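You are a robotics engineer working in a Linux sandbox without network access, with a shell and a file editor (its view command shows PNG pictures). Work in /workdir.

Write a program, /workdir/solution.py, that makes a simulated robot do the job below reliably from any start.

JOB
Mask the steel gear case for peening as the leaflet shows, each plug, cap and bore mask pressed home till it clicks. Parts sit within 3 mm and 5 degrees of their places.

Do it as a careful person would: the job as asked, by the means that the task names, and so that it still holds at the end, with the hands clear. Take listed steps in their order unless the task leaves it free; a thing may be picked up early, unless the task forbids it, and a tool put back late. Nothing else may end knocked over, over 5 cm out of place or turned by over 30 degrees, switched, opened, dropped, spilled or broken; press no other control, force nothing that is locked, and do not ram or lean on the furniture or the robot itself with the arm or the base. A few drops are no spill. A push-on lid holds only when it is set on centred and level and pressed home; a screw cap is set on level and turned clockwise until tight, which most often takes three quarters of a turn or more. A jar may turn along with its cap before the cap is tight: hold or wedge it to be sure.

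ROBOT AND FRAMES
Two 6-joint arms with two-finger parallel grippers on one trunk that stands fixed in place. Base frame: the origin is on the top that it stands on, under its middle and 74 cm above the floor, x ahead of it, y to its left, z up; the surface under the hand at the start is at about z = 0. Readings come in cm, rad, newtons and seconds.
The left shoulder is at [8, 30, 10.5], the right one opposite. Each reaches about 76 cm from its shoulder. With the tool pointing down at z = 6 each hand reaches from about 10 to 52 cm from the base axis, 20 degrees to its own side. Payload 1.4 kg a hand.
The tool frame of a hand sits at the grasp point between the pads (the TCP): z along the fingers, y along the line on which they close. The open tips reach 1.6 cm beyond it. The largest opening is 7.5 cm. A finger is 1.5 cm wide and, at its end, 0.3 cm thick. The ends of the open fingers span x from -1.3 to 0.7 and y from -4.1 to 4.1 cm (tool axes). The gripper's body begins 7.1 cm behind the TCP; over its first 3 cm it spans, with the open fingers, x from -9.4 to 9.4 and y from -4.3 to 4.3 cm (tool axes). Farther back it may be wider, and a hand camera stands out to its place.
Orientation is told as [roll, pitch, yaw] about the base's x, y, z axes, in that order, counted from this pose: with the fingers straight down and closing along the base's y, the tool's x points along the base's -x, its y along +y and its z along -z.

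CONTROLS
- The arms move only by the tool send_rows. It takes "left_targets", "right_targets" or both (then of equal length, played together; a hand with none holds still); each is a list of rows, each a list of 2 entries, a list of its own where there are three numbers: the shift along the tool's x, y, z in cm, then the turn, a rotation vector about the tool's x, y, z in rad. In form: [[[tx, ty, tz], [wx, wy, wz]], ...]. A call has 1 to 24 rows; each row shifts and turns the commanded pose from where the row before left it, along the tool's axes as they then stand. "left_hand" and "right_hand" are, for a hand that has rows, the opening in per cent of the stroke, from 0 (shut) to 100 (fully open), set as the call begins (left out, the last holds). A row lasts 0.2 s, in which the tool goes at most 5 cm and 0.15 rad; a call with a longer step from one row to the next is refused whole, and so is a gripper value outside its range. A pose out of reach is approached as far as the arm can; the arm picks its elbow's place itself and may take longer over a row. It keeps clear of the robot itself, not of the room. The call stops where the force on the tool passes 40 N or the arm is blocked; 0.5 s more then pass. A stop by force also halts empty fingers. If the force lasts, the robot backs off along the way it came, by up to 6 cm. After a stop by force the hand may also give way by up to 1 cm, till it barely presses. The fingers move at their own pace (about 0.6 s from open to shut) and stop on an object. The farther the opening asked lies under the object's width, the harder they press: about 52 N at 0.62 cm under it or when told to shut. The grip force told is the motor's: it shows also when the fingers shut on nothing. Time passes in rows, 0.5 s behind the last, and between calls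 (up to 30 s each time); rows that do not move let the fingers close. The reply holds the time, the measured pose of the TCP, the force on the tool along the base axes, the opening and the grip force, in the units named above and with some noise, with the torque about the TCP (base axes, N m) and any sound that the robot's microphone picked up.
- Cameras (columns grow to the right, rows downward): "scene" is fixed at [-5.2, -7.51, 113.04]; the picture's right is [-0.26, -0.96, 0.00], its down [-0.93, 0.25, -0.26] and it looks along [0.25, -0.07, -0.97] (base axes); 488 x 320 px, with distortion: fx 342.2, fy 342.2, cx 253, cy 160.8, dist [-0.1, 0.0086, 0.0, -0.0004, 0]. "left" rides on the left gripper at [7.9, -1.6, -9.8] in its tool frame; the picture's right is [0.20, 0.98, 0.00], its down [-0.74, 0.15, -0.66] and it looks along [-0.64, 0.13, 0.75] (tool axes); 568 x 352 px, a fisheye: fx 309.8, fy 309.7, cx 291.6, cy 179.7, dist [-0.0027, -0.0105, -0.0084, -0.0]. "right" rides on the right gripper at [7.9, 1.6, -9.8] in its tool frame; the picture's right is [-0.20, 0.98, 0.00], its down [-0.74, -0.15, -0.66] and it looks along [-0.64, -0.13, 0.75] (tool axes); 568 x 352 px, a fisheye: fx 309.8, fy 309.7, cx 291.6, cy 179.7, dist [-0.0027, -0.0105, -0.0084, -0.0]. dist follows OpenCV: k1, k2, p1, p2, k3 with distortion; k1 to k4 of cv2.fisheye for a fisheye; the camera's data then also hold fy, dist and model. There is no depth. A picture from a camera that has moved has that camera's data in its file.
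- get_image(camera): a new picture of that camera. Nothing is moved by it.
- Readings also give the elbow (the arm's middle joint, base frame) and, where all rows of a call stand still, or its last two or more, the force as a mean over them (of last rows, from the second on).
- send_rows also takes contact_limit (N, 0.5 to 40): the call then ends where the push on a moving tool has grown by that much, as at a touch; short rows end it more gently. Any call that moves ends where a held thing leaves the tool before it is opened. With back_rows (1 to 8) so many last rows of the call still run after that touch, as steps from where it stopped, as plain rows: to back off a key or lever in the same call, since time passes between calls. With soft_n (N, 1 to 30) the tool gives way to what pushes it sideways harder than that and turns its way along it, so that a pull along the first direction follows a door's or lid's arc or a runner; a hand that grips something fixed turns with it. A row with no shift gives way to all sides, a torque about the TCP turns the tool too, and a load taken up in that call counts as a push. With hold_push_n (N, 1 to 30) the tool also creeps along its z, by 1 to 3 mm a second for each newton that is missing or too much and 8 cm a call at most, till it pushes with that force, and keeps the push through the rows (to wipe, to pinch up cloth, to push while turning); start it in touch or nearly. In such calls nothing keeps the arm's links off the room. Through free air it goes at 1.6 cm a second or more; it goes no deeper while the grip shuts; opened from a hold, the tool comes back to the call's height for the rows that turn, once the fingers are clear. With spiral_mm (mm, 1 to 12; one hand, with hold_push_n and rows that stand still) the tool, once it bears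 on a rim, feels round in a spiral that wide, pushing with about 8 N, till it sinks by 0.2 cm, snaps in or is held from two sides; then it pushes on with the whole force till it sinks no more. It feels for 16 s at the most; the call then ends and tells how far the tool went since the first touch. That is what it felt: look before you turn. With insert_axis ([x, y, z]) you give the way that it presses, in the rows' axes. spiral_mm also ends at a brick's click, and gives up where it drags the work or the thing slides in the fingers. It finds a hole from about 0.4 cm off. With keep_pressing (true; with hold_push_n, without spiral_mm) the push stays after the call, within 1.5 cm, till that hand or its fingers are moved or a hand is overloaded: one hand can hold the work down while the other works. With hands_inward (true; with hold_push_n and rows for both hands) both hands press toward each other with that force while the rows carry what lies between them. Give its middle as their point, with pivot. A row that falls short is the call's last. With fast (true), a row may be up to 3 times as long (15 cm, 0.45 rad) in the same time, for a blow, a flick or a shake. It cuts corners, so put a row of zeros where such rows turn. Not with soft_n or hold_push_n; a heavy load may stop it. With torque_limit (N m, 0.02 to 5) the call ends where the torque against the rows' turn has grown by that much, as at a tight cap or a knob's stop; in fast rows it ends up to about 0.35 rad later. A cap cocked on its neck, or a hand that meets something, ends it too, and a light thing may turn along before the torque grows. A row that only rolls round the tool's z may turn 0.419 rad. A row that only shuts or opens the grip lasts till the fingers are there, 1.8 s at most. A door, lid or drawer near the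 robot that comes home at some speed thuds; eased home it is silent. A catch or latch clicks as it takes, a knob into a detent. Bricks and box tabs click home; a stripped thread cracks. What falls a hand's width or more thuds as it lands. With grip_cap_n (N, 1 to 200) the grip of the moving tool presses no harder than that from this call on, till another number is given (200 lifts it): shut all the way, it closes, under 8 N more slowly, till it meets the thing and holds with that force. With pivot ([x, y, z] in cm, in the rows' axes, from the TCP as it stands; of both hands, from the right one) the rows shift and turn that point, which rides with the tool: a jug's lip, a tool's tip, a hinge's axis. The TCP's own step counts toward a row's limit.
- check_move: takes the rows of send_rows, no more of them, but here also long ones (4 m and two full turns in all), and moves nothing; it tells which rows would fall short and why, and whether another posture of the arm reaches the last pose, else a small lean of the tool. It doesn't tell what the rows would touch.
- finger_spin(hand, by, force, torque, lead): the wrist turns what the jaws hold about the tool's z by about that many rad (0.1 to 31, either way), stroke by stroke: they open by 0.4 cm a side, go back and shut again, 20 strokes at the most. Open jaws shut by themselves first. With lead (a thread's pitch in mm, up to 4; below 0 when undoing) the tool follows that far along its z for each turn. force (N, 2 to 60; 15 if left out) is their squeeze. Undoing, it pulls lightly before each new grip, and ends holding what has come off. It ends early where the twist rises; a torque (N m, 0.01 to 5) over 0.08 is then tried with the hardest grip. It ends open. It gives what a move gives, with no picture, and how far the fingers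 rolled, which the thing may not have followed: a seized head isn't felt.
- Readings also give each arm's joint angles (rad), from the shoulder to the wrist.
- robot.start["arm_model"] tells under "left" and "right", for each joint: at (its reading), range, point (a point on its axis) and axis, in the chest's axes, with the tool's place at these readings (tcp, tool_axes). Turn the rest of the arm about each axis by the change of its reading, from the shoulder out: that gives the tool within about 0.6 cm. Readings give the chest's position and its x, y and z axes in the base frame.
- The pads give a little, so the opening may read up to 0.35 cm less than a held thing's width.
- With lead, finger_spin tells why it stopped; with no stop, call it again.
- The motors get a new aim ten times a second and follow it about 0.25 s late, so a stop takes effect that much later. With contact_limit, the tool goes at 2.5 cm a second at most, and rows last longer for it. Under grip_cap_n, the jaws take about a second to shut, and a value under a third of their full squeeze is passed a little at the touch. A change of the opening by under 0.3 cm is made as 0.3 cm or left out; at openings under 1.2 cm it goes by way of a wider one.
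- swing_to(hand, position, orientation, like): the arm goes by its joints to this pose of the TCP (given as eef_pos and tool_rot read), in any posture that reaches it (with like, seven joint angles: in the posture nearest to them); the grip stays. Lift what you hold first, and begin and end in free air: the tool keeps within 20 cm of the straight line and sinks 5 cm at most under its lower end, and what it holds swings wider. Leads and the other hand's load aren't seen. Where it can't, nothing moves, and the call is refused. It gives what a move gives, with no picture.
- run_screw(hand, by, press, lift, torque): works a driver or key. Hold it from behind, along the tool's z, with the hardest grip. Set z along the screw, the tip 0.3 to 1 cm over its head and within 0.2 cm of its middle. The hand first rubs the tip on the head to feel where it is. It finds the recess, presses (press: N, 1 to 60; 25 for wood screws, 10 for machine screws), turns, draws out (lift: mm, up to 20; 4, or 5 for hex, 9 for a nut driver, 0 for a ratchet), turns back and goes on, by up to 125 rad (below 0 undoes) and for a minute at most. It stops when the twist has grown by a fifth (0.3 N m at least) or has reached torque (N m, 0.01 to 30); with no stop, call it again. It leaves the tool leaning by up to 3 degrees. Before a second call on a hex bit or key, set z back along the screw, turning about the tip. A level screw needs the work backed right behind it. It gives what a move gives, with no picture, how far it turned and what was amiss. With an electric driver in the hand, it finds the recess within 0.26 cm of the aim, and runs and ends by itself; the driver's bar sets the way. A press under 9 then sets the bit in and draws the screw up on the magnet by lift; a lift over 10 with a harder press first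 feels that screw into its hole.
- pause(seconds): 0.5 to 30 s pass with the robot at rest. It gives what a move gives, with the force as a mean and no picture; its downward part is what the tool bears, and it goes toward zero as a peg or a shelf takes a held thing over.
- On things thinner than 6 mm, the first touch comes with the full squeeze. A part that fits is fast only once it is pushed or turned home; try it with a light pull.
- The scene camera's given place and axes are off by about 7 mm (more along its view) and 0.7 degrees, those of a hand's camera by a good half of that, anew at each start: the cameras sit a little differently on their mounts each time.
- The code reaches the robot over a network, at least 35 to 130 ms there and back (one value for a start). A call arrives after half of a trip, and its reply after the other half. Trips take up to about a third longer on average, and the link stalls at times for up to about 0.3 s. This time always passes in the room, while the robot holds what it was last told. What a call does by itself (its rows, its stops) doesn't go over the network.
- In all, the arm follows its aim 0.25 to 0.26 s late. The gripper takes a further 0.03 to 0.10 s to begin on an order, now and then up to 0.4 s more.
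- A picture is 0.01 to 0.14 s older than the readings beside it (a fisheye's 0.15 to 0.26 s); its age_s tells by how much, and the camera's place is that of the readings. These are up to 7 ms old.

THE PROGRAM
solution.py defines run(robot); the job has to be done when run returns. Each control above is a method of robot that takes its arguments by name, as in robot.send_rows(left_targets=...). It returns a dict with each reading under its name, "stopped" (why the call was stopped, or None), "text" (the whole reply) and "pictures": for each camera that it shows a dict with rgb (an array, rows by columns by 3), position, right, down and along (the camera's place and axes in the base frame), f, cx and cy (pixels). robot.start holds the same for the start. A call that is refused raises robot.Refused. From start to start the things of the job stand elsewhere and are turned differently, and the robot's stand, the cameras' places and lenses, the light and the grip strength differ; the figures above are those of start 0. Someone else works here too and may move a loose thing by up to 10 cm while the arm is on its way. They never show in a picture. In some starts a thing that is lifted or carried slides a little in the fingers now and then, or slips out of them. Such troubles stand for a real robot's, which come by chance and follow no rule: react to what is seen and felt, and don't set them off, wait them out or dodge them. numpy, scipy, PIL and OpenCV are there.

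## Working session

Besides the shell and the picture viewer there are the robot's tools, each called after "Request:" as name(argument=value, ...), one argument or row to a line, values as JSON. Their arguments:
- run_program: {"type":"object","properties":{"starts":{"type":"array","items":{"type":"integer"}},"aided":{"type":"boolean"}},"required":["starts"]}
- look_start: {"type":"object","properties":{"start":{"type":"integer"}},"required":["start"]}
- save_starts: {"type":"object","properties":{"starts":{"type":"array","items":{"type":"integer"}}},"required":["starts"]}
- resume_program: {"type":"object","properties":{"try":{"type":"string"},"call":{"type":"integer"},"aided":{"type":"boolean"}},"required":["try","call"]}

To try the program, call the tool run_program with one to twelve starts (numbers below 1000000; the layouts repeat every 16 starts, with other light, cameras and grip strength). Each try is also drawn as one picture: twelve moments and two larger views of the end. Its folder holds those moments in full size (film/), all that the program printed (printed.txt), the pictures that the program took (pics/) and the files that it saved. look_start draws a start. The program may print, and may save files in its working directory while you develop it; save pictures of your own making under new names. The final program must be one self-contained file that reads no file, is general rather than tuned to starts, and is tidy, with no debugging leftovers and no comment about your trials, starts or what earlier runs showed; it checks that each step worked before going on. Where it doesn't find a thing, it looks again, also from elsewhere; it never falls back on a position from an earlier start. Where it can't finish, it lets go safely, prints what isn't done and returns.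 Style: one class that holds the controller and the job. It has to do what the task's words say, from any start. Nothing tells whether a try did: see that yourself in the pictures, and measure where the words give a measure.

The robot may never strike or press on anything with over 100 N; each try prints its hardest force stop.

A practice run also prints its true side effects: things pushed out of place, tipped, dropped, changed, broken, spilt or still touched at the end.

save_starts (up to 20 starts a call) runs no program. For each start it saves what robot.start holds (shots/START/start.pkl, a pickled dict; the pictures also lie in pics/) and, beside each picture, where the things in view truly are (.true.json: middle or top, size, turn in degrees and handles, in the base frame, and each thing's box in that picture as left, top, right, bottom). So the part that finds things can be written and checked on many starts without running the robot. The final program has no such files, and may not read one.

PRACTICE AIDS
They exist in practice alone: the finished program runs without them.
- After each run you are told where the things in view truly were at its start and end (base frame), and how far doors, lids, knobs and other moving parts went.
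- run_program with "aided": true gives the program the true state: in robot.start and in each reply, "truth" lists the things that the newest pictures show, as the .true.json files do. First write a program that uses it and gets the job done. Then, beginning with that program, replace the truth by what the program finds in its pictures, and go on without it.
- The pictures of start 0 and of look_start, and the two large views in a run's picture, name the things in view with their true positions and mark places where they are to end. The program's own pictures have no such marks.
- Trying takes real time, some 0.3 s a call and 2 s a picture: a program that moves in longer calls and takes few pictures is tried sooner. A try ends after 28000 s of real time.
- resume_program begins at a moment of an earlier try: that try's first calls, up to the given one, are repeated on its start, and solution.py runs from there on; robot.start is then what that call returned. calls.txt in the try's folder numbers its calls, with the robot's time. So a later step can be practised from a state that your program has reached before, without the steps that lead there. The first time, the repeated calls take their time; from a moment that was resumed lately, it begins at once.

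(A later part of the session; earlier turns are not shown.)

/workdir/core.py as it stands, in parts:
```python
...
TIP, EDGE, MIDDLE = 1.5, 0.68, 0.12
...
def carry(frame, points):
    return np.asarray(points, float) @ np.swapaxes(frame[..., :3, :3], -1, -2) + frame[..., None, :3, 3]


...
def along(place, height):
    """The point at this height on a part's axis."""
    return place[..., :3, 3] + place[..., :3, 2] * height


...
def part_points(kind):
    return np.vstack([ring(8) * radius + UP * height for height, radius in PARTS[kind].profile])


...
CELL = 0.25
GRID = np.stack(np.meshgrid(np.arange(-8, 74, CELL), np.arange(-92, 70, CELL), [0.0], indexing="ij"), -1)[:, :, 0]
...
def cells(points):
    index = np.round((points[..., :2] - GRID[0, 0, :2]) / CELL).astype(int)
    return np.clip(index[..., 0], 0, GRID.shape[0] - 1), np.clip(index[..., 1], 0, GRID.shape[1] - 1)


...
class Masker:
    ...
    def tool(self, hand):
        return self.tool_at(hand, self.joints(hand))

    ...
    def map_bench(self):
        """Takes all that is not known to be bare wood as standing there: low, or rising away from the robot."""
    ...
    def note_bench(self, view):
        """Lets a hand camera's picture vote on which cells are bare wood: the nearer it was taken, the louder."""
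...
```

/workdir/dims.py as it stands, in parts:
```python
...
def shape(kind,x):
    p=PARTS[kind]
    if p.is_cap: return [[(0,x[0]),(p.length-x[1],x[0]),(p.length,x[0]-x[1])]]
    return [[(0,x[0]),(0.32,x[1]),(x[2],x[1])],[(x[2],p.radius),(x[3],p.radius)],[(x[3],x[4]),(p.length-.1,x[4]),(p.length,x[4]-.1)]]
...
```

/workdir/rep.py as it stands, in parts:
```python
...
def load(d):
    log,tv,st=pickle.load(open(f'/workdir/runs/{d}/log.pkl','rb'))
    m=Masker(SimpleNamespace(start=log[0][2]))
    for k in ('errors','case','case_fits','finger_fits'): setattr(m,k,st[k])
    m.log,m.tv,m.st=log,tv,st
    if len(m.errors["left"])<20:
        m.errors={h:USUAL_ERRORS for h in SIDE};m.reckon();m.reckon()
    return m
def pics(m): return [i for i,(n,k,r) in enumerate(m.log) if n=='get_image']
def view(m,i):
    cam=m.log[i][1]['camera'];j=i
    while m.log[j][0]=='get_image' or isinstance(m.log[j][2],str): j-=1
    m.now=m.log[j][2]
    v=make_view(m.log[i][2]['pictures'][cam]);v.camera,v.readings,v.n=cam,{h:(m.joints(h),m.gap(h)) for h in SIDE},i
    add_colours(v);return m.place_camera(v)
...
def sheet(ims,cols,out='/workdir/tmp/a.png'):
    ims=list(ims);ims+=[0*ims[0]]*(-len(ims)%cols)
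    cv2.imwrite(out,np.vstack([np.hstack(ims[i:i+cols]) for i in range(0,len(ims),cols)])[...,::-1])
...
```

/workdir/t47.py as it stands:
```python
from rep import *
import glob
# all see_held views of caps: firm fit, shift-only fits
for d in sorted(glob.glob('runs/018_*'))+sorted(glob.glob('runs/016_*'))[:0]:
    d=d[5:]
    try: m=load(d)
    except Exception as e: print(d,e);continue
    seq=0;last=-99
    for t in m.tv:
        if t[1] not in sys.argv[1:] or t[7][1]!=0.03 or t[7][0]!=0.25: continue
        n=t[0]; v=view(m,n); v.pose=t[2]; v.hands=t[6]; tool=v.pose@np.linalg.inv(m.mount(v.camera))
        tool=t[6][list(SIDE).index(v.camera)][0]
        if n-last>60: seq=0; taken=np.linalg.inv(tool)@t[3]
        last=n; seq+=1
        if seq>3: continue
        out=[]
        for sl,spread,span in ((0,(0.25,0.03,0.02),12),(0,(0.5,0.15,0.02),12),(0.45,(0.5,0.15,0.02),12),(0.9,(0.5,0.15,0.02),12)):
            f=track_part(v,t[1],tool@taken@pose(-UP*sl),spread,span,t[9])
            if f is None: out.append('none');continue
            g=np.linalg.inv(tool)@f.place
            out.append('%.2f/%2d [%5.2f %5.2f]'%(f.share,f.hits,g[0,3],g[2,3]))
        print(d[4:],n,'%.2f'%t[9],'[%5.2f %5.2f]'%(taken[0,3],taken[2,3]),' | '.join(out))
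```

```bash
cd /workdir && sed -i 's/if n-last>60: seq=0;/if n-last>22 or v.camera!=lastcam: seq=0;/; s/last=n; seq+=1/last=n; lastcam=v.camera; seq+=1/; s/seq=0;last=-99/seq=0;last=-99;lastcam=None/' t47.py && sed -i 's/if seq>3/if seq>2/' t47.py && python3 t47.py white > tmp/w.txt & python3 t47.py blue > /workdir/tmp/b.txt; wait; cat /workdir/tmp/w.txt; awk '{split($6,a,"/"); if (a[1]<0.86) print}' /workdir/tmp/b.txt | head -50
```

```text
start33 1598 0.81 [ 0.29  1.95] 0.87/27 [ 0.23  1.93] | 0.96/27 [ 0.16  2.04] | 1.00/28 [ 0.11  2.13] | 0.89/25 [ 0.04  2.25]
start33 1605 1.00 [ 0.29  1.95] 0.95/37 [ 0.23  1.94] | 1.00/36 [ 0.18  2.03] | 1.00/37 [ 0.14  2.09] | 0.37/20 [ 0.55  2.86]
start33 1656 0.76 [ 0.11  2.09] 0.96/26 [ 0.13  2.10] | 0.89/24 [ 0.12  2.12] | 0.96/25 [ 0.05  2.22] | 0.48/20 [ 0.43  2.91]
start33 1661 0.97 [ 0.11  2.09] 0.91/31 [ 0.12  2.10] | 0.88/30 [ 0.11  2.12] | 0.89/31 [ 0.03  2.23] | 0.44/19 [ 0.20  2.97]
start35 1444 0.77 [ 0.04  1.04] 0.88/49 [ 0.05  1.03] | 0.89/50 [ 0.06  1.01] | 0.86/48 [ 0.03  1.05] | 0.52/17 [-0.95  0.88]
start35 1461 0.73 [ 0.44  2.52] 0.56/19 [ 0.40  2.48] | 0.56/19 [ 0.39  2.49] | 0.62/21 [ 0.26  2.67] | 0.46/23 [ 0.68  3.37]
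start35 1466 0.99 [ 0.44  2.52] 0.47/21 [ 0.40  2.51] | 0.58/26 [ 0.23  2.73] | 0.89/39 [ 0.09  2.91] | 0.42/27 [ 0.80  3.33]
start35 1507 0.80 [ 0.23  1.97] 0.42/19 [ 0.21  1.97] | 0.42/19 [ 0.20  1.98] | 0.72/21 [ 0.16  2.13] | 0.59/17 [-0.01  2.43]
start35 1512 0.97 [ 0.23  1.97] 0.68/34 [ 0.24  2.00] | 0.83/30 [ 0.18  2.11] | 0.81/30 [ 0.10  2.23] | 0.76/28 [-0.02  2.41]
start36 1400 0.82 [ 0.22  1.97] 0.96/27 [ 0.19  1.97] | 0.96/27 [ 0.09  2.14] | 1.00/27 [ 0.03  2.23] | 0.41/18 [ 0.45  2.90]
start36 1407 1.00 [ 0.22  1.97] 0.84/31 [ 0.19  1.97] | 0.97/35 [ 0.11  2.10] | 0.95/35 [ 0.06  2.19] | 0.48/29 [ 0.56  2.83]
start36 1463 0.77 [ 0.21  2.25] 0.65/20 [ 0.24  2.28] | 0.87/27 [ 0.17  2.43] | 1.00/30 [ 0.08  2.59] | 1.00/31 [ 0.01  2.70]
start36 1470 0.77 [ 0.21  2.25] 0.74/23 [ 0.24  2.29] | 0.88/28 [ 0.20  2.37] | 0.97/30 [ 0.10  2.53] | 0.97/30 [ 0.03  2.66]
start37 1278 0.76 [ 0.35  2.04] 0.90/26 [ 0.27  1.98] | 0.83/25 [ 0.31  1.92] | 0.72/21 [ 0.18  2.14] | 0.42/18 [ 0.46  2.90]
start37 1285 0.97 [ 0.35  2.04] 0.97/36 [ 0.28  2.02] | 1.00/37 [ 0.18  2.16] | 1.00/36 [ 0.15  2.22] | 0.43/23 [ 0.54  2.90]
start37 1326 0.83 [ 0.14  1.82] 0.70/19 [ 0.07  1.77] | 0.89/24 [-0.00  1.88] | 0.85/23 [-0.11  2.04] | 0.55/21 [ 0.23  2.68]
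start37 1332 1.00 [ 0.14  1.82] 0.51/26 [ 0.07  1.79] | 0.61/31 [-0.03  1.93] | 0.84/32 [-0.13  2.07] | 0.49/27 [ 0.16  2.79]
start39 1451 0.71 [ 0.40  2.03] 0.94/29 [ 0.32  1.99] | 0.94/29 [ 0.26  2.10] | 0.93/28 [ 0.20  2.17] | 0.41/19 [ 0.52  2.96]
start39 1456 0.71 [ 0.40  2.03] 0.81/25 [ 0.32  1.98] | 0.87/26 [ 0.24  2.11] | 0.84/26 [ 0.18  2.19] | 0.55/26 [ 0.51  2.97]
start39 1504 0.83 [ 0.25  1.97] 0.69/22 [ 0.19  1.93] | 0.72/23 [ 0.24  1.85] | 0.82/27 [ 0.04  2.17] | 0.55/30 [ 0.35  2.86]
start39 1511 1.00 [ 0.25  1.97] 0.95/39 [ 0.19  1.97] | 0.95/40 [ 0.13  2.06] | 0.97/38 [ 0.10  2.11] | 0.98/40 [ 0.07  2.15]
start41 1428 0.73 [ 0.27  1.84] 0.96/24 [ 0.23  1.82] | 0.91/21 [ 0.17  1.91] | 0.95/21 [ 0.11  2.00] | 0.37/17 [ 0.41  2.72]
start41 1434 0.96 [ 0.27  1.84] 0.91/29 [ 0.23  1.82] | 0.94/29 [ 0.19  1.87] | 0.93/28 [ 0.13  1.97] | 0.37/19 [ 0.27  2.74]
start41 1470 0.79 [ 0.16  1.77] 0.64/21 [ 0.19  1.80] | 0.66/21 [ 0.22  1.76] | 0.68/17 [ 0.09  1.97] | 0.72/18 [-0.11  2.31]
start41 1475 0.98 [ 0.16  1.77] 0.60/21 [ 0.19  1.84] | 0.91/31 [ 0.07  2.03] | 0.91/30 [ 0.00  2.13] | 0.94/30 [-0.06  2.22]
start44 1553 0.77 [ 0.22  1.87] 0.48/11 [ 0.02  1.72] | 0.48/11 [ 0.00  1.74] | 0.87/34 [ 0.44  2.62] | 0.97/37 [ 0.35  2.79]
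start44 1558 0.97 [ 0.22  1.87] 0.77/36 [ 0.67  2.18] | 0.76/35 [ 0.69  2.15] | 0.85/39 [ 0.43  2.69] | 0.89/42 [ 0.35  2.81]
start44 1754 0.73 [ 0.07  1.04] 0.65/40 [ 0.29  1.15] | 0.66/42 [ 0.34  1.07] | 0.66/41 [ 0.30  1.13] | 0.47/17 [-0.62  1.12]
start44 1766 0.73 [ 0.07  1.04] 0.66/41 [ 0.29  1.16] | 0.69/43 [ 0.31  1.12] | 0.64/41 [ 0.27  1.19] | 0.39/14 [-0.60  1.09]
start44 1800 0.76 [ 0.04  1.05] 0.87/48 [ 0.14  1.12] | 0.91/50 [ 0.10  1.19] | 0.96/51 [ 0.03  1.30] | 0.50/18 [-0.71  1.13]
start44 1815 0.79 [ 0.32  2.51] 0.87/33 [ 0.38  2.58] | 1.00/37 [ 0.30  2.74] | 1.00/37 [ 0.22  2.86] | 1.00/36 [ 0.15  2.97]
start44 1820 0.97 [ 0.32  2.51] 0.89/39 [ 0.40  2.59] | 0.93/41 [ 0.34  2.68] | 0.91/40 [ 0.26  2.80] | 0.86/37 [ 0.20  2.91]
start44 1854 0.82 [ 0.15  1.99] 0.81/30 [ 0.51  2.21] | 0.98/41 [ 0.61  2.03] | 0.86/32 [ 0.52  2.18] | 0.63/24 [ 0.24  2.69]
start44 1861 0.97 [ 0.15  1.99] 0.65/28 [ 0.51  2.20] | 0.84/41 [ 0.63  2.01] | 0.72/31 [ 0.53  2.16] | 0.44/19 [ 0.28  2.64]
start37 1128 0.78 [-0.27  1.03] 0.80/52 [ 0.01  1.17] | 0.96/66 [ 0.13  0.95] | 0.54/28 [-0.44  1.00] | 0.49/23 [-0.67  1.14]
start39 1311 0.83 [-0.27  0.97] 0.80/44 [-0.34  0.95] | 0.93/50 [-0.41  1.03] | 0.92/48 [-0.46  1.10] | 0.88/43 [-0.53  1.20]
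start41 1084 0.70 [-0.30  1.01] 0.84/52 [ 0.04  1.19] | 0.92/59 [ 0.15  1.00] | 0.51/26 [-0.34  1.09] | 0.51/21 [-0.64  1.23]
start41 1277 0.74 [-0.30  1.00] 0.78/46 [-0.13  1.08] | 0.78/46 [-0.07  1.00] | 0.78/46 [-0.14  1.09] | 0.53/23 [-0.67  1.21]
```

```bash
cd /workdir && sed -n 795,1085p runs/018_start44/notes.txt | grep -v 'trim\|   case\|lower\|evidence\| 0.15 share\|back_off\|fetch' | cut -c1-200 | head -90
```

```text
   dipped True [ 0.09  0.05 -1.45] F [-1.1, 2.7, 0.4] 1.23
   reply 1164 send_rows None ['heard: snap']
   pressed True calls 2 [ 0.08 -0.1  -2.08] F [1.58, -3.05, 9.34] [1.2, -3.2, 10.7] 1.18
   seated True 13 14
[1169 t=1574 real=1825] examine ('blue', array([ 40.76, -46.85,   0.68]))
   track 1175 blue 0.1 share 0.97 hits 62 sq 1.00 moved [ 0.01 -0.02  0.03] turn 1 mid [ 40.8  -46.83   0.71] tilt 89
[1175 t=1579 real=1830] pick ('blue', array([ 40.8 , -46.83,   0.71]))
   plan right move 2.26 z [ 0.  0. -1.] asks 2 foot [ 1.3  -0.    0.94] axis [-1.    0.   -0.01]
   track 1180 blue 0.1 share 0.93 hits 65 sq 1.00 moved [-0.    0.   -0.01] turn 0 mid [ 40.75 -46.85   0.67] tilt 90
   plan right move 2.26 z [ 0.  0. -1.] asks 2 foot [ 1.3  -0.    0.93] axis [-1. -0.  0.]
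!! the fingers do not get down to a blue cap
[1186 t=1588 real=1840] examine ('blue', array([22.89,  2.81,  0.68]))
   track 1191 blue 0.1 share 0.98 hits 62 sq 1.00 moved [ 0.01  0.02 -0.02] turn 1 mid [22.66  2.72  0.66] tilt 89
[1191 t=1592 real=1844] pick ('blue', array([22.66,  2.72,  0.66]))
   plan left pass 2.26 z [ 0.  0. -1.] asks 2 foot [-0.27  0.    0.94] axis [ 1.    0.   -0.01]
   track 1198 blue 0.1 share 1.00 hits 74 sq 1.00 moved [-0.   -0.01 -0.03] turn 0 mid [22.87  2.72  0.65] tilt 90
   plan left pass 2.26 z [ 0.  0. -1.] asks 2 foot [-0.27  0.    0.94] axis [ 1. -0. -0.]
   settle 1 [-0.02  0.07 -0.17]
   shut left 0.93 15.7 [-0.31 -0.    1.07]
[1205 t=1606 real=1855] pass_on left
   track 1209 blue 0.03 share 0.97 hits 58 sq 0.76 moved [-0.08 -0.19  0.07] turn 1 mid [29.71 10.38  6.85] tilt 39
   held foot [-0.13  0.04  1.16] axis [1. 0. 0.]
   track 1214 blue 0.25 share 1.00 hits 42 sq 0.76 moved [0.03 0.34 0.11] turn 0 mid [29.73 10.73  6.96] tilt 40
   settle 1 [ 0.02 -0.11  0.06]
   shut right 1.3 14.2 [0.5  0.   2.82]
[1219 t=1623 real=1873] fit right
   track 1223 blue 0.03 share 0.76 hits 29 sq 0.78 moved [-0.03  0.   -0.05] turn 1 mid [ 26.78 -31.44   8.09] tilt 2
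   held foot [ 0.43 -0.05  2.94] axis [-0.16  0.   -0.99]
   mouth 1223 foot-mouth [-0.27 -0.06  1.78] way 0.068 tilt [4.5  0.43]
   track 1229 blue 0.03 share 0.84 hits 31 sq 0.78 moved [-0.    0.03 -0.01] turn 1 mid [ 26.73 -31.42   6.75] tilt 2
   held foot [ 0.43 -0.03  2.95] axis [-0.16  0.02 -0.99]
   mouth 1229 foot-mouth [-0.11 -0.04  0.49] way 0.037 tilt [1.97 1.21]
   dipped True [-0.04 -0.05 -1.24] F [-0.2, 0.5, 1.4] 1.25
   reply 1233 send_rows None ['heard: snap']
   pressed True calls 3 [ 0.14 -0.07 -2.43] F [-0.79, 1.05, 24.53] [-1.0, 0.3, 26.5] 1.2
   seated True 3 15
[1238 t=1654 real=1908] examine ('blue', array([ 40.75, -46.85,   0.67]))
   track 1242 blue 0.1 share 0.94 hits 60 sq 1.00 moved [ 0.01 -0.02  0.04] turn 1 mid [ 40.81 -46.64   0.72] tilt 89
[1242 t=1656 real=1911] pick ('blue', array([ 40.81, -46.64,   0.72]))
   plan right move 4.11 z [ 0.07  0.22 -0.97] asks 2 foot [0.47 1.19 1.67] axis [-0.36 -0.92 -0.15]
   track 1249 blue 0.1 share 0.59 hits 41 sq 1.00 moved [ 0.01 -0.02  0.  ] turn 0 mid [ 40.79 -46.73   0.68] tilt 90
   plan right move 3.37 z [-0.17 -0.24 -0.96] asks 2 foot [1.22 0.42 1.37] axis [-0.94 -0.32  0.11]
   track 1256 blue 0.1 share 0.91 hits 60 sq 1.00 moved [-0.   -0.   -0.01] turn 0 mid [ 40.73 -46.81   0.67] tilt 90
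   plan right move 2.26 z [ 0.06 -0.26 -0.96] asks 2 foot [ 1.26 -0.    0.91] axis [-0.97  0.    0.25]
   track 1262 blue 0.1 share 0.82 hits 55 sq 1.00 moved [-0.  0. -0.] turn 0 mid [ 40.8  -46.89   0.68] tilt 90
   plan right move 3.37 z [-0.07 -0.31 -0.95] asks 2 foot [1.2  0.42 1.31] axis [-0.92 -0.33  0.22]
   track 1268 blue 0.1 share 0.77 hits 51 sq 1.00 moved [ 0.05 -0.07  0.03] turn 1 mid [ 40.8  -46.75   0.71] tilt 90
   plan right move 2.26 z [ 0.21 -0.3  -0.93] asks 2 foot [1.21 0.   0.68] axis [-0.93  0.    0.37]
!! a blue cap shows differently in each picture
[1270 t=1675 real=1929] examine ('blue', array([ 40.8 , -46.75,   0.71]))
   track 1275 blue 0.1 share 0.97 hits 63 sq 1.00 moved [-0.01  0.01  0.03] turn 1 mid [ 40.8  -46.87   0.71] tilt 91
[1275 t=1679 real=1933] pick ('blue', array([ 40.8 , -46.87,   0.71]))
   plan right move 4.11 z [ 0.07  0.22 -0.97] asks 2 foot [0.47 1.2  1.65] axis [-0.36 -0.92 -0.13]
!! lost sight of a blue cap
[1282 t=1684 real=1937] examine ('blue', array([ 40.8 , -46.87,   0.71]))
   track 1287 blue 0.1 share 0.94 hits 61 sq 1.00 moved [0.01 0.   0.04] turn 0 mid [ 40.81 -46.87   0.72] tilt 90
[1287 t=1689 real=1941] pick ('blue', array([ 40.81, -46.87,   0.72]))
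   plan right move 4.11 z [-0.16  0.11 -0.98] asks 2 foot [ 0.44 -1.2   1.63] axis [-0.34  0.92 -0.18]
   track 1292 blue 0.1 share 0.94 hits 66 sq 1.00 moved [0.03 0.02 0.06] turn 2 mid [ 40.73 -46.62   0.74] tilt 89
   plan right move 4.11 z [-0.17  0.11 -0.98] asks 2 foot [ 0.44 -1.19  1.64] axis [-0.34  0.92 -0.2 ]
!! the fingers do not get down to a blue cap
[1298 t=1697 real=1948] examine ('blue', array([ 40.73, -46.62,   0.74]))
   track 1302 blue 0.1 share 0.97 hits 63 sq 1.00 moved [-0.02  0.    0.05] turn 0 mid [ 40.81 -46.67   0.73] tilt 90
[1302 t=1699 real=1951] pick ('blue', array([ 40.81, -46.67,   0.73]))
   plan right move 2.92 z [-0.17 -0.24 -0.96] asks 2 foot [1.22 0.43 1.32] axis [-0.94 -0.33  0.1 ]
   track 1309 blue 0.1 share 0.94 hits 62 sq 1.00 moved [-0.   -0.   -0.02] turn 1 mid [ 40.68 -46.94   0.66] tilt 90
   plan right move 3.37 z [-0.17 -0.24 -0.96] asks 2 foot [1.22 0.42 1.37] axis [-0.94 -0.32  0.11]
!! the fingers do not get down to a blue cap
[1315 t=1710 real=1960] examine ('blue', array([ 40.68, -46.94,   0.66]))
   track 1320 blue 0.1 share 1.00 hits 65 sq 1.00 moved [ 0.   -0.01  0.05] turn 1 mid [ 40.79 -46.83   0.73] tilt 91
[1320 t=1714 real=1964] pick ('blue', array([ 40.79, -46.83,   0.73]))
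   plan right move 1.81 z [-0.18 -0.43 -0.88] asks 2 foot [ 1.26 -0.01  1.24] axis [-0.97  0.    0.26]
   track 1326 blue 0.1 share 1.00 hits 64 sq 1.00 moved [ 0.   -0.02 -0.02] turn 1 mid [ 40.65 -46.95   0.66] tilt 90
   plan right move 3.37 z [-0.07 -0.31 -0.95] asks 2 foot [1.2  0.42 1.31] axis [-0.92 -0.33  0.22]
   track 1332 blue 0.1 share 0.82 hits 55 sq 1.00 moved [0. 0. 0.] turn 0 mid [ 40.79 -46.92   0.68] tilt 90
   plan right move 3.37 z [-0.06 -0.31 -0.95] asks 2 foot [1.2  0.42 1.32] axis [-0.92 -0.33  0.22]
!! the fingers do not get down to a blue cap
[1337 t=1726 real=1974] examine ('blue', array([ 40.79, -46.92,   0.68]))
   track 1341 blue 0.1 share 1.00 hits 64 sq 1.00 moved [ 0.02 -0.04  0.04] turn 1 mid [ 40.81 -46.75   0.72] tilt 90
[1341 t=1729 real=1978] pick ('blue', array([ 40.81, -46.75,   0.72]))
   plan right move 4.11 z [ 0.07  0.22 -0.97] asks 2 foot [0.47 1.2  1.67] axis [-0.36 -0.92 -0.14]
   track 1347 blue 0.1 share 0.59 hits 41 sq 1.00 moved [ 0.01 -0.02  0.01] turn 1 mid [ 40.8  -46.65   0.69] tilt 91
   plan right move 3.35 z [ 0.03  0.38 -0.93] asks 2 foot [-0.09 -1.25  1.97] axis [ 0.07  0.96 -0.28]
   track 1354 blue 0.1 share 0.99 hits 67 sq 1.00 moved [ 0.01 -0.01  0.03] turn 1 mid [ 40.71 -46.76   0.71] tilt 90
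   plan right move 3.35 z [ 0.04  0.38 -0.93] asks 2 foot [-0.1  -1.24  1.99] axis [ 0.07  0.95 -0.29]
!! the fingers do not get down to a blue cap
[1359 t=1743 real=1989] examine ('blue', array([ 40.71, -46.76,   0.71]))
   track 1364 blue 0.1 share 0.98 hits 64 sq 1.00 moved [-0.01  0.    0.06] turn 1 mid [ 40.86 -46.78   0.74] tilt 90
[1364 t=1747 real=1994] pick ('blue', array([ 40.86, -46.78,   0.74]))
   plan right move 1.81 z [-0.18 -0.43 -0.88] asks 2 foot [ 1.26 -0.    1.25] axis [-0.97  0.    0.25]
```

```bash
cd /workdir && cat > t48.py <<'E'
from rep import *
m=load('018_start44')
for a,b in ((1180,1185),(1292,1297),(1309,1314),(1332,1336),(1354,1358)):
    for i in range(a+1,b+1):
        n,k,r=m.log[i]
        if n in('send_rows','swing_to'):
            m.now=r;print(i,n,len(k.get('right_targets',[])),k.get('contact_limit'),r['stopped'],along(m.tool('right'),TIP),r['right_ft_force'],r['right_finger_gap'])
    print()
ims=[view(m,n).rgb for n in (1175,1180,1292,1354)]
sheet(ims,2)
E
python3 t48.py; sed -n 1062,1090p runs/018_start44/notes.txt | grep -v 'trim\|   case\|lower\|evidence\| 0.15 share\|back_off\|fetch' | cut -c1-200; grep -i 'blue' runs/018_start44/printed.txt | head
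```

```text
1183 send_rows 2 None None [ 40.74 -46.95   1.74] [3.0, -2.4, 4.1] 2.2
1184 send_rows 2 15 None [ 40.75 -46.89   1.64] [4.9, -2.4, 12.3] 2.2
1185 send_rows 3 None None [ 40.71 -46.91   3.46] [-4.4, 2.8, -0.4] 2.2

1295 send_rows 2 None None [ 40.99 -46.8    1.92] [3.6, -3.6, 0.7] 4.1
1296 send_rows 2 15 None [ 40.97 -46.85   1.31] [4.6, -3.7, 8.1] 4.1
1297 send_rows 3 None None [ 40.77 -46.64   3.38] [-5.1, 2.0, -1.8] 4.1

1312 send_rows 1 None None [ 41.38 -45.58   4.26] [-0.6, 0.1, 0.5] 3.4
1313 send_rows 2 None None [ 40.87 -46.8    2.02] [1.6, -0.2, 1.8] 3.4
1314 send_rows 2 15 None [ 40.87 -46.89   1.19] [5.5, -0.4, 6.9] 3.4

1335 send_rows 2 None None [ 40.85 -46.32   2.03] [3.2, -0.4, 0.5] 3.4
1336 send_rows 2 15 None [ 40.93 -46.63   1.26] [1.8, 2.0, 3.7] 3.4

1357 send_rows 2 None None [ 40.68 -47.48   2.  ] [-2.6, 2.1, 0.3] 3.4
1358 send_rows 2 15 None [ 40.8  -47.26   1.43] [1.5, -6.7, 6.2] 3.4

[1434 t=1803 real=2040] examine ('blue', array([ 40.74, -46.75,   0.73]))
   refused swing_to it found no way there; nothing moved
   track 1443 blue 0.1 share 0.97 hits 61 sq 1.00 moved [-0.01  0.    0.01] turn 0 mid [ 40.83 -46.88   0.69] tilt 90
[1443 t=1821 real=2051] pick ('blue', array([ 40.83, -46.88,   0.69]))
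   plan right move 3.81 z [-0.1  -0.28 -0.96] asks 2 foot [1.06 0.71 1.35] axis [-0.82 -0.55  0.17]
   track 1450 blue 0.1 share 0.85 hits 56 sq 1.00 moved [ 0.   -0.   -0.02] turn 0 mid [ 40.78 -46.86   0.66] tilt 90
   plan right move 3.81 z [-0.1  -0.28 -0.96] asks 2 foot [1.06 0.71 1.35] axis [-0.82 -0.55  0.17]
   shut right 1.0 11.2 [1.16 0.73 1.1 ]
[1456 t=1834 real=2061] put_down right
[1465 t=1843 real=2070] pick ('blue', array([16.  , -6.  ,  0.68]))
   plan left pass 2.26 z [ 0.  0. -1.] asks 6 foot [-0.27 -0.    0.94] axis [1. 0. 0.]
   track 1475 blue 0.1 share 1.00 hits 75 sq 1.00 moved [-0.01  0.07 -0.02] turn 0 mid [16.23 -5.74  0.66] tilt 90
   plan left pass 2.26 z [ 0.  0. -1.] asks 2 foot [-0.27  0.    0.94] axis [ 1.  0. -0.]
Trouble: the fingers do not get down to a blue cap.
Trouble: a blue cap shows differently in each picture.
Trouble: lost sight of a blue cap.
Trouble: the fingers do not get down to a blue cap.
Trouble: lost sight of a blue cap.
Trouble: the fingers do not get down to a blue cap.
```

View /workdir/tmp/a.png

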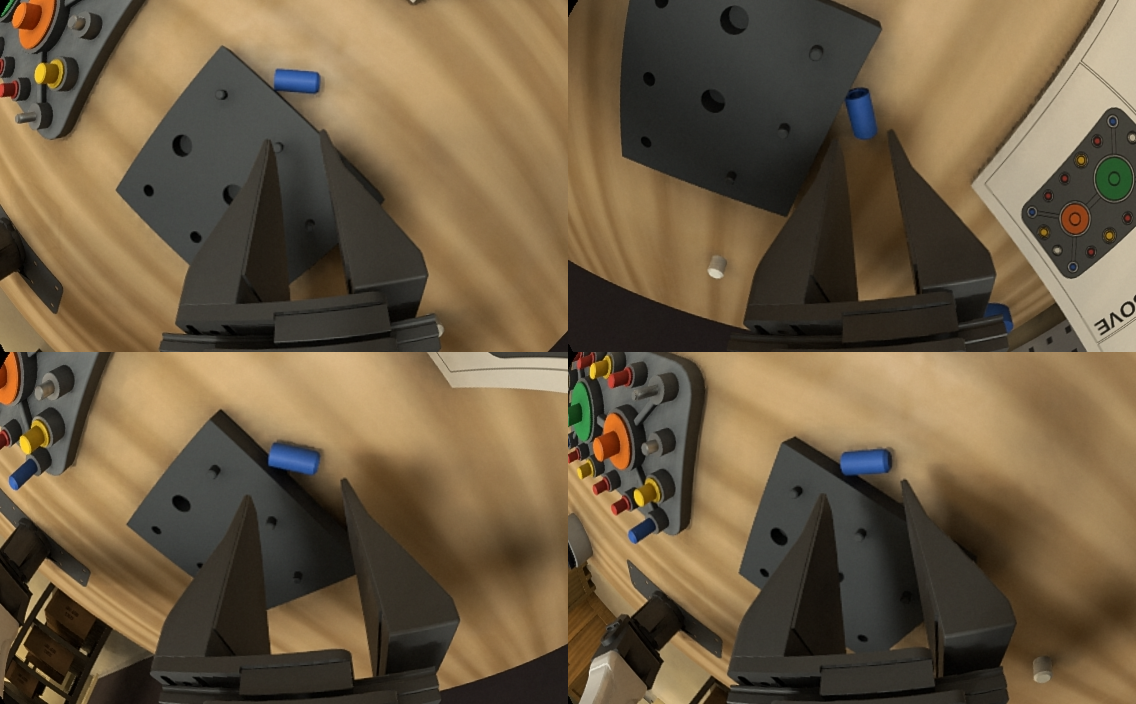

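```bash
cd /workdir && cat > t49.py <<'E'
from rep import *
m=load('018_start44')
m.votes=np.zeros(GRID.shape[:2])
ims=[]
t=[t for t in m.tv if t[0]==1180][-1]; place=t[4]
for upto in (1180,1354):
    m.votes[:]=0
    for i in pics(m):
        if i<=upto and (i<130 or i>1170 and any(t[0]==i and t[7][1]==0.1 for t in m.tv)): m.note_bench(view(m,i))
    m.map_bench()
    (a,),(b,)=cells(np.array([[40.8,-46.85,0]]))
    im=np.dstack([m.low[a-30:a+30,b-30:b+30]*100,(m.votes[a-30:a+30,b-30:b+30]<=0)*200,m.tall[a-30:a+30,b-30:b+30]*30]).clip(0,255).astype(np.uint8)
    im=cv2.resize(im,None,fx=8,fy=8,interpolation=cv2.INTER_NEAREST)
    for p in carry(place,part_points('blue')):
        cv2.circle(im,(int(((p[1]-GRID[a-30,b-30,1])/CELL+.5)*8),int(((p[0]-GRID[a-30,b-30,0])/CELL+.5)*8)),2,(0,100,255),-1)
    ims.append(im)
sheet(ims,2)
E
python3 t49.py
```

```text
(no output)
```

View /workdir/tmp/a.png

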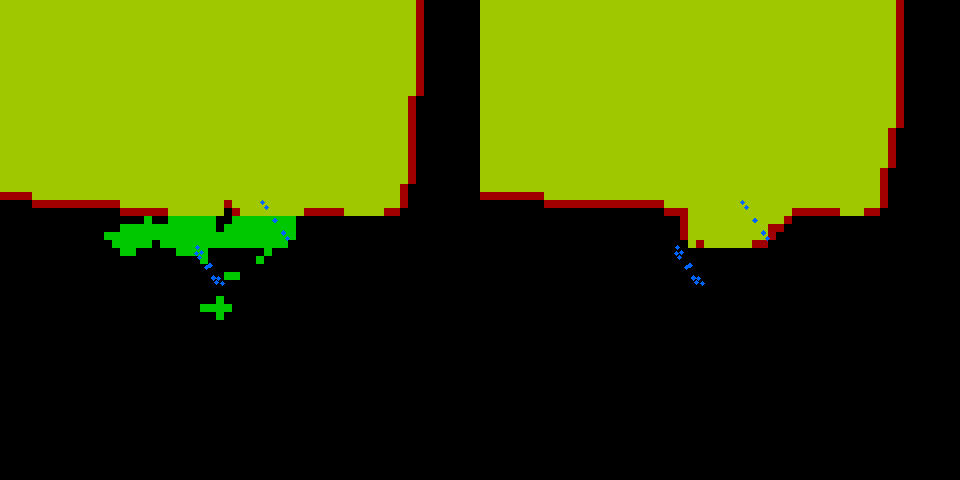

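```bash
cd /workdir && f(){ sed -n $2p runs/018_start$1/notes.txt | grep -v 'trim\|   case\|lower\|back_off\|fetch' | cut -c1-200; echo; }; f 41 378,412; f 44 1350,1404; f 35 492,504; f 36 685,698;  f 36 940,950
```

```text
   plan right move 4.0 z [ 0.  0. -1.] asks 2 foot [0.   1.39 0.67] axis [-0.   -0.99  0.13]
   track 553 red 0.15 share 0.93 hits 64 sq 1.00 moved [-0.02 -0.12  0.02] turn 0 mid [ 47.87 -40.69   0.77] tilt 97
   track 553 red 0.1 share 0.93 hits 65 sq 1.00 moved [-0.   -0.   -0.01] turn 0 mid [ 47.87 -40.69   0.76] tilt 97
   plan right move 4.0 z [ 0.  0. -1.] asks 2 foot [0.   1.39 0.68] axis [-0.   -0.99  0.12]
   shut right 2.72 7.7 [0.04 1.38 0.63]
[559 t=702 real=899] put_down right
   reply 565 send_rows stopped in row 1 (right hand): the force on the tool changed by as much as was asked; the commanded pose now lies on the row's line, as far along as the tool got ["stopped in ro
[567 t=710 real=906] pick ('red', array([16.  , -6.  ,  0.77]))
   plan left pass 2.5 z [-0.04 -0.12 -0.99] asks 6 foot [-0.08  0.    0.9 ] axis [ 1. -0. -0.]
   track 578 red 0.15 share 1.00 hits 68 sq 1.00 moved [ 0.31 -0.32  0.07] turn 0 mid [16.31 -6.32  0.84] tilt 97
   track 578 red 0.1 share 1.00 hits 67 sq 1.00 moved [0.   0.01 0.01] turn 0 mid [16.31 -6.36  0.78] tilt 97
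   plan left pass 2.5 z [-0.04 -0.12 -0.99] asks 2 foot [-0.08  0.    0.9 ] axis [ 1. -0. -0.]
   settle 2 [ 0.27 -0.12  0.01]
   shut left 0.53 13.4 [0.25 0.   0.82]
[586 t=727 real=919] pass_on left
   track 590 red 0.03 share 0.23 hits 18 sq 1.00 moved [ 0.16 -0.09 -0.01] turn 1 mid [24.94 10.26  7.59] tilt 38
   track 590 red 0.15 share 0.24 hits 19 sq 1.00 moved [ 0.15 -0.08 -0.04] turn 5 mid [24.93 10.26  7.56] tilt 44
   track 590 red 0.15 share 0.32 hits 24 sq 1.00 moved [ 0.38  0.19 -0.22] turn 12 mid [25.08 10.06  7.16] tilt 44
   track 590 red 0.15 share 0.29 hits 21 sq 1.00 moved [ 0.11 -0.52  0.18] turn 4 mid [24.99 10.34  7.85] tilt 25
!! the red plug does not lie in the fingers as it should
[590 t=731 real=924] pass_on left
   track 593 red 0.03 share 0.22 hits 17 sq 1.00 moved [ 0.12 -0.13 -0.01] turn 1 mid [24.13  4.55  7.83] tilt 38
   track 593 red 0.15 share 0.27 hits 21 sq 1.00 moved [ 0.09 -0.15 -0.06] turn 2 mid [24.1   4.53  7.78] tilt 36
   track 593 red 0.15 share 0.36 hits 27 sq 1.00 moved [ 0.43  0.08 -0.17] turn 9 mid [24.2   4.34  7.44] tilt 46
   track 593 red 0.15 share 0.24 hits 17 sq 1.00 moved [-0.08 -0.54  0.09] turn 8 mid [24.2   4.6   7.98] tilt 29
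   held foot [ 0.09 -0.32  1.03] axis [ 0.99 -0.01  0.13]
   track 599 red 0.25 share 0.49 hits 22 sq 0.95 moved [0.   0.25 0.31] turn 0 mid [24.23  4.58  7.76] tilt 46
!! the right camera does not make out the red plug in the other hand
[601 t=743 real=937] put_down left
[610 t=752 real=946] pick ('red', array([40.  , 20.  ,  0.77]))
   plan left pass 2.5 z [ 0.02 -0.12 -0.99] asks 2 foot [-0.08 -0.    0.9 ] axis [ 1.  0. -0.]

!! the white cap does not go into its seat
[1691 t=2275 real=2496] fit right
   track 1695 white 0.03 share 0.50 hits 23 sq 0.97 moved [ 0.12 -0.12  0.15] turn 1 mid [ 35.32 -31.9    7.99] tilt 0
   track 1695 white 0.15 share 0.72 hits 34 sq 0.97 moved [ 0.16 -0.1   0.1 ] turn 9 mid [ 35.36 -31.88   7.94] tilt 8
   track 1695 white 0.15 share 0.67 hits 31 sq 0.97 moved [ 0.18 -0.02  0.22] turn 11 mid [ 35.39 -31.78   7.86] tilt 29
   track 1695 white 0.15 share 0.76 hits 37 sq 0.97 moved [ 0.02 -0.12 -0.05] turn 6 mid [ 35.27 -31.89   7.99] tilt 10
   held foot [ 1.05 -0.08  1.67] axis [-0.65  0.06 -0.75]
   mouth 1695 foot-mouth [ 0.08 -0.1   3.  ] way 0.437 tilt [-9.66 -0.51]
!! the case is not where it was
[1705 t=2297 real=2519] put_down right
[1712 t=2306 real=2526] pick ('white', array([ 14. , -12. ,   1.2]))
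   plan right move 2.5 z [ 0.  0. -1.] asks 2 foot [0.58 0.   1.44] axis [-0.64  0.   -0.76]
   track 1718 white 0.15 share 0.73 hits 45 sq 1.00 moved [-0.07 -0.08 -0.26] turn 4 mid [ 13.93 -12.08   0.95] tilt 44
   track 1718 white 0.15 share 0.64 hits 38 sq 1.00 moved [0.06 0.15 0.05] turn 5 mid [ 13.9  -12.13   0.95] tilt 5
   track 1718 white 0.15 share 0.68 hits 41 sq 1.00 moved [0.08 0.15 0.03] turn 3 mid [ 13.86 -12.2    0.93] tilt 177
   track 1718 white 0.15 share 0.87 hits 53 sq 1.00 moved [ 0.02  0.1  -0.18] turn 4 mid [ 14.02 -11.96   0.62] tilt 86
   track 1718 white 0.15 share 0.80 hits 44 sq 1.00 moved [-0.13  0.12 -0.05] turn 16 mid [ 13.9  -12.1    1.15] tilt 45
   evidence 5.3 axis [0.5  0.86 0.06]
   track 1718 white 0.1 share 0.85 hits 52 sq 1.00 moved [ 0.04  0.06 -0.12] turn 1 mid [ 14.01 -11.99   0.68] tilt 90
   plan right move 2.5 z [ 0.  0. -1.] asks 2 foot [ 0.9  -0.    0.82] axis [-1. -0. -0.]
   shut right 1.18 7.2 [0.9  0.   0.94]
[1724 t=2316 real=2534] put_down right
[1730 t=2322 real=2539] pick ('white', array([16. , -6. ,  0.8]))
   plan left pass 2.5 z [ 0.  0. -1.] asks 6 foot [0.03 0.   0.82] axis [ 1. -0. -0.]
   track 1741 white 0.15 share 0.98 hits 64 sq 1.00 moved [ 0.22 -0.05 -0.11] turn 3 mid [16.22 -6.05  0.69] tilt 93
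   evidence 3.2 axis [ 0.18  0.98 -0.05]
   track 1741 white 0.1 share 0.97 hits 63 sq 1.00 moved [ 0.01 -0.05 -0.1 ] turn 0 mid [16.22 -6.04  0.7 ] tilt 90
   plan left pass 2.5 z [ 0.  0. -1.] asks 2 foot [0.03 0.   0.81] axis [1.   0.   0.01]
   settle 2 [-0.01  0.08 -0.22]
   shut left 1.07 12.3 [0.07 0.   1.04]
[1750 t=2341 real=2554] pass_on left
   track 1754 white 0.03 share 0.65 hits 40 sq 0.73 moved [-0.27 -0.14 -0.01] turn 2 mid [34.24 10.56  6.38] tilt 57
   track 1754 white 0.15 share 0.82 hits 51 sq 0.73 moved [-0.29 -0.1   0.28] turn 17 mid [34.22 10.6   6.67] tilt 42
   track 1754 white 0.15 share 0.65 hits 40 sq 0.73 moved [-0.22  0.12  0.22] turn 19 mid [34.23 10.57  6.42] tilt 55
   track 1754 white 0.15 share 0.86 hits 54 sq 0.73 moved [-0.39 -0.38  0.22] turn 2 mid [34.22 10.6   6.72] tilt 40
   held foot [0.51 0.1  1.14] axis [ 0.95  0.02 -0.32]
   track 1759 white 0.25 share 0.47 hits 20 sq 0.73 moved [-0.05  0.09 -0.1 ] turn 0 mid [34.15 10.71  6.63] tilt 40
!! the right camera does not make out the white cap in the other hand
[1761 t=2353 real=2567] pass_on left
   track 1766 white 0.03 share 0.87 hits 55 sq 0.73 moved [ 0. -0. -0.] turn 1 mid [29.35 10.62  6.49] tilt 54
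   held foot [0.51 0.09 1.14] axis [ 0.95  0.04 -0.32]
   track 1772 white 0.25 share 0.39 hits 18 sq 0.73 moved [ 0.11  0.03 -0.09] turn 0 mid [29.43 10.66  6.38] tilt 55
!! the right camera does not make out the white cap in the other hand
[1774 t=2367 real=2584] put_down left

   track 729 yellow 0.15 share 0.94 hits 66 sq 1.00 moved [ 0.   -0.01 -0.08] turn 1 mid [ 15.08 -20.06   0.95] tilt 103
   track 729 yellow 0.15 share 0.61 hits 41 sq 1.00 moved [-0.01 -0.02 -0.06] turn 15 mid [ 15.06 -20.12   1.25] tilt 63
   track 729 yellow 0.15 share 0.71 hits 48 sq 1.00 moved [-0.05 -0.02 -0.18] turn 14 mid [ 15.1  -20.1    1.24] tilt 119
   track 729 yellow 0.15 share 0.18 hits 9 sq 1.00 moved [0.25 0.08 0.1 ] turn 1 mid [ 15.38 -19.96   1.5 ] tilt 1
   track 729 yellow 0.1 share 0.94 hits 66 sq 1.00 moved [-0.    0.01 -0.05] turn 0 mid [ 15.08 -20.07   0.98] tilt 103
[729 t=965 real=1197] pick ('yellow', array([ 15.08, -20.07,   0.98]))
   plan right move 3.1 z [-0.33 -0.15 -0.93] asks 2 foot [ 2.4 -0.   1.3] axis [-0.99  0.   -0.15]
   track 736 yellow 0.15 share 0.91 hits 75 sq 1.00 moved [-0.17 -0.02 -0.12] turn 1 mid [ 14.91 -20.09   0.86] tilt 104
   track 736 yellow 0.1 share 0.92 hits 76 sq 1.00 moved [ 0.01 -0.   -0.1 ] turn 0 mid [ 14.9  -20.09   0.93] tilt 103
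   plan right move 3.1 z [-0.33 -0.15 -0.93] asks 2 foot [2.4 0.  1.3] axis [-0.99  0.   -0.15]
   reply 740 send_rows stopped in row 2 (right hand): the force on the tool changed by as much as was asked; the commanded pose now lies on the row's line, as far along as the tool got ["stopped in ro
!! the fingers do not get down to a yellow plug

   track 1095 blue 0.15 share 0.00 hits 0 sq 1.00 moved [0. 0. 0.] turn 0 mid [ 19.92 -25.26   0.69] tilt 89
   track 1095 blue 0.15 share 0.96 hits 78 sq 1.00 moved [-0.01 -0.    0.  ] turn 5 mid [ 22.31 -29.08   0.68] tilt 93
   track 1095 blue 0.15 share 0.80 hits 61 sq 1.00 moved [-0.    0.03 -0.17] turn 9 mid [ 22.3  -29.22   1.2 ] tilt 56
   track 1095 blue 0.15 share 0.74 hits 56 sq 1.00 moved [ 0.04  0.04 -0.18] turn 8 mid [ 22.42 -29.15   1.1 ] tilt 126
   track 1095 blue 0.15 share 0.16 hits 9 sq 1.00 moved [ 0.04 -0.21 -0.05] turn 2 mid [ 22.28 -29.52   1.25] tilt 2
   evidence 1.5 axis [ 0.94  0.34 -0.05]
   track 1095 blue 0.1 share 0.86 hits 70 sq 1.00 moved [-0.03 -0.02  0.03] turn 1 mid [ 22.28 -29.1    0.71] tilt 90
   plan right move 2.26 z [-0.35 -0.12 -0.93] asks 2 foot [-1.21  0.    0.59] axis [0.93 0.   0.36]
   track 1102 blue 0.15 share 0.93 hits 67 sq 1.00 moved [-0.17 -0.01  0.  ] turn 2 mid [ 22.11 -29.11   0.71] tilt 88
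   evidence -1.6 axis [-0.95 -0.32  0.03]
   track 1102 blue 0.1 share 0.97 hits 70 sq 1.00 moved [0.01 0.01 0.04] turn 1 mid [ 22.12 -29.1    0.72] tilt 91
   plan right move 2.26 z [-0.35 -0.12 -0.93] asks 2 foot [1.22 0.   1.51] axis [-0.94  0.   -0.35]
!! the fingers do not get down to a blue cap

   track 1432 white 0.15 share 0.33 hits 13 sq 1.00 moved [ 0.08 -0.03  0.02] turn 6 mid [61.34 30.1   1.21] tilt 43
   track 1432 white 0.15 share 0.50 hits 20 sq 1.00 moved [-0.03 -0.18 -0.03] turn 6 mid [61.17 30.04  1.06] tilt 138
   track 1432 white 0.15 share 0.56 hits 24 sq 1.00 moved [ 0.34 -0.05  0.07] turn 4 mid [61.08 30.2   2.76] tilt 135
   track 1432 white 0.15 share 0.56 hits 24 sq 1.00 moved [ 0.19 -0.01  0.05] turn 3 mid [61.   30.21  2.84] tilt 47
   evidence -0.0 axis [ 0.71  0.01 -0.71]
   track 1432 white 0.1 share 0.50 hits 21 sq 1.00 moved [-0.07 -0.01 -0.02] turn 2 mid [60.99 30.2   2.78] tilt 44
[1432 t=1700 real=1992] pick ('white', array([60.99, 30.2 ,  2.78]))
   plan left move 2.5 z [ 0.68  0.14 -0.72] asks 2 foot [-0.02 -0.13  1.93] axis [ 0.02  0.14 -0.99]
   track 1438 white 0.15 share 0.48 hits 29 sq 1.00 moved [0.09 0.19 0.3 ] turn 6 mid [61.08 30.39  3.08] tilt 40
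!! lost sight of a white cap
```

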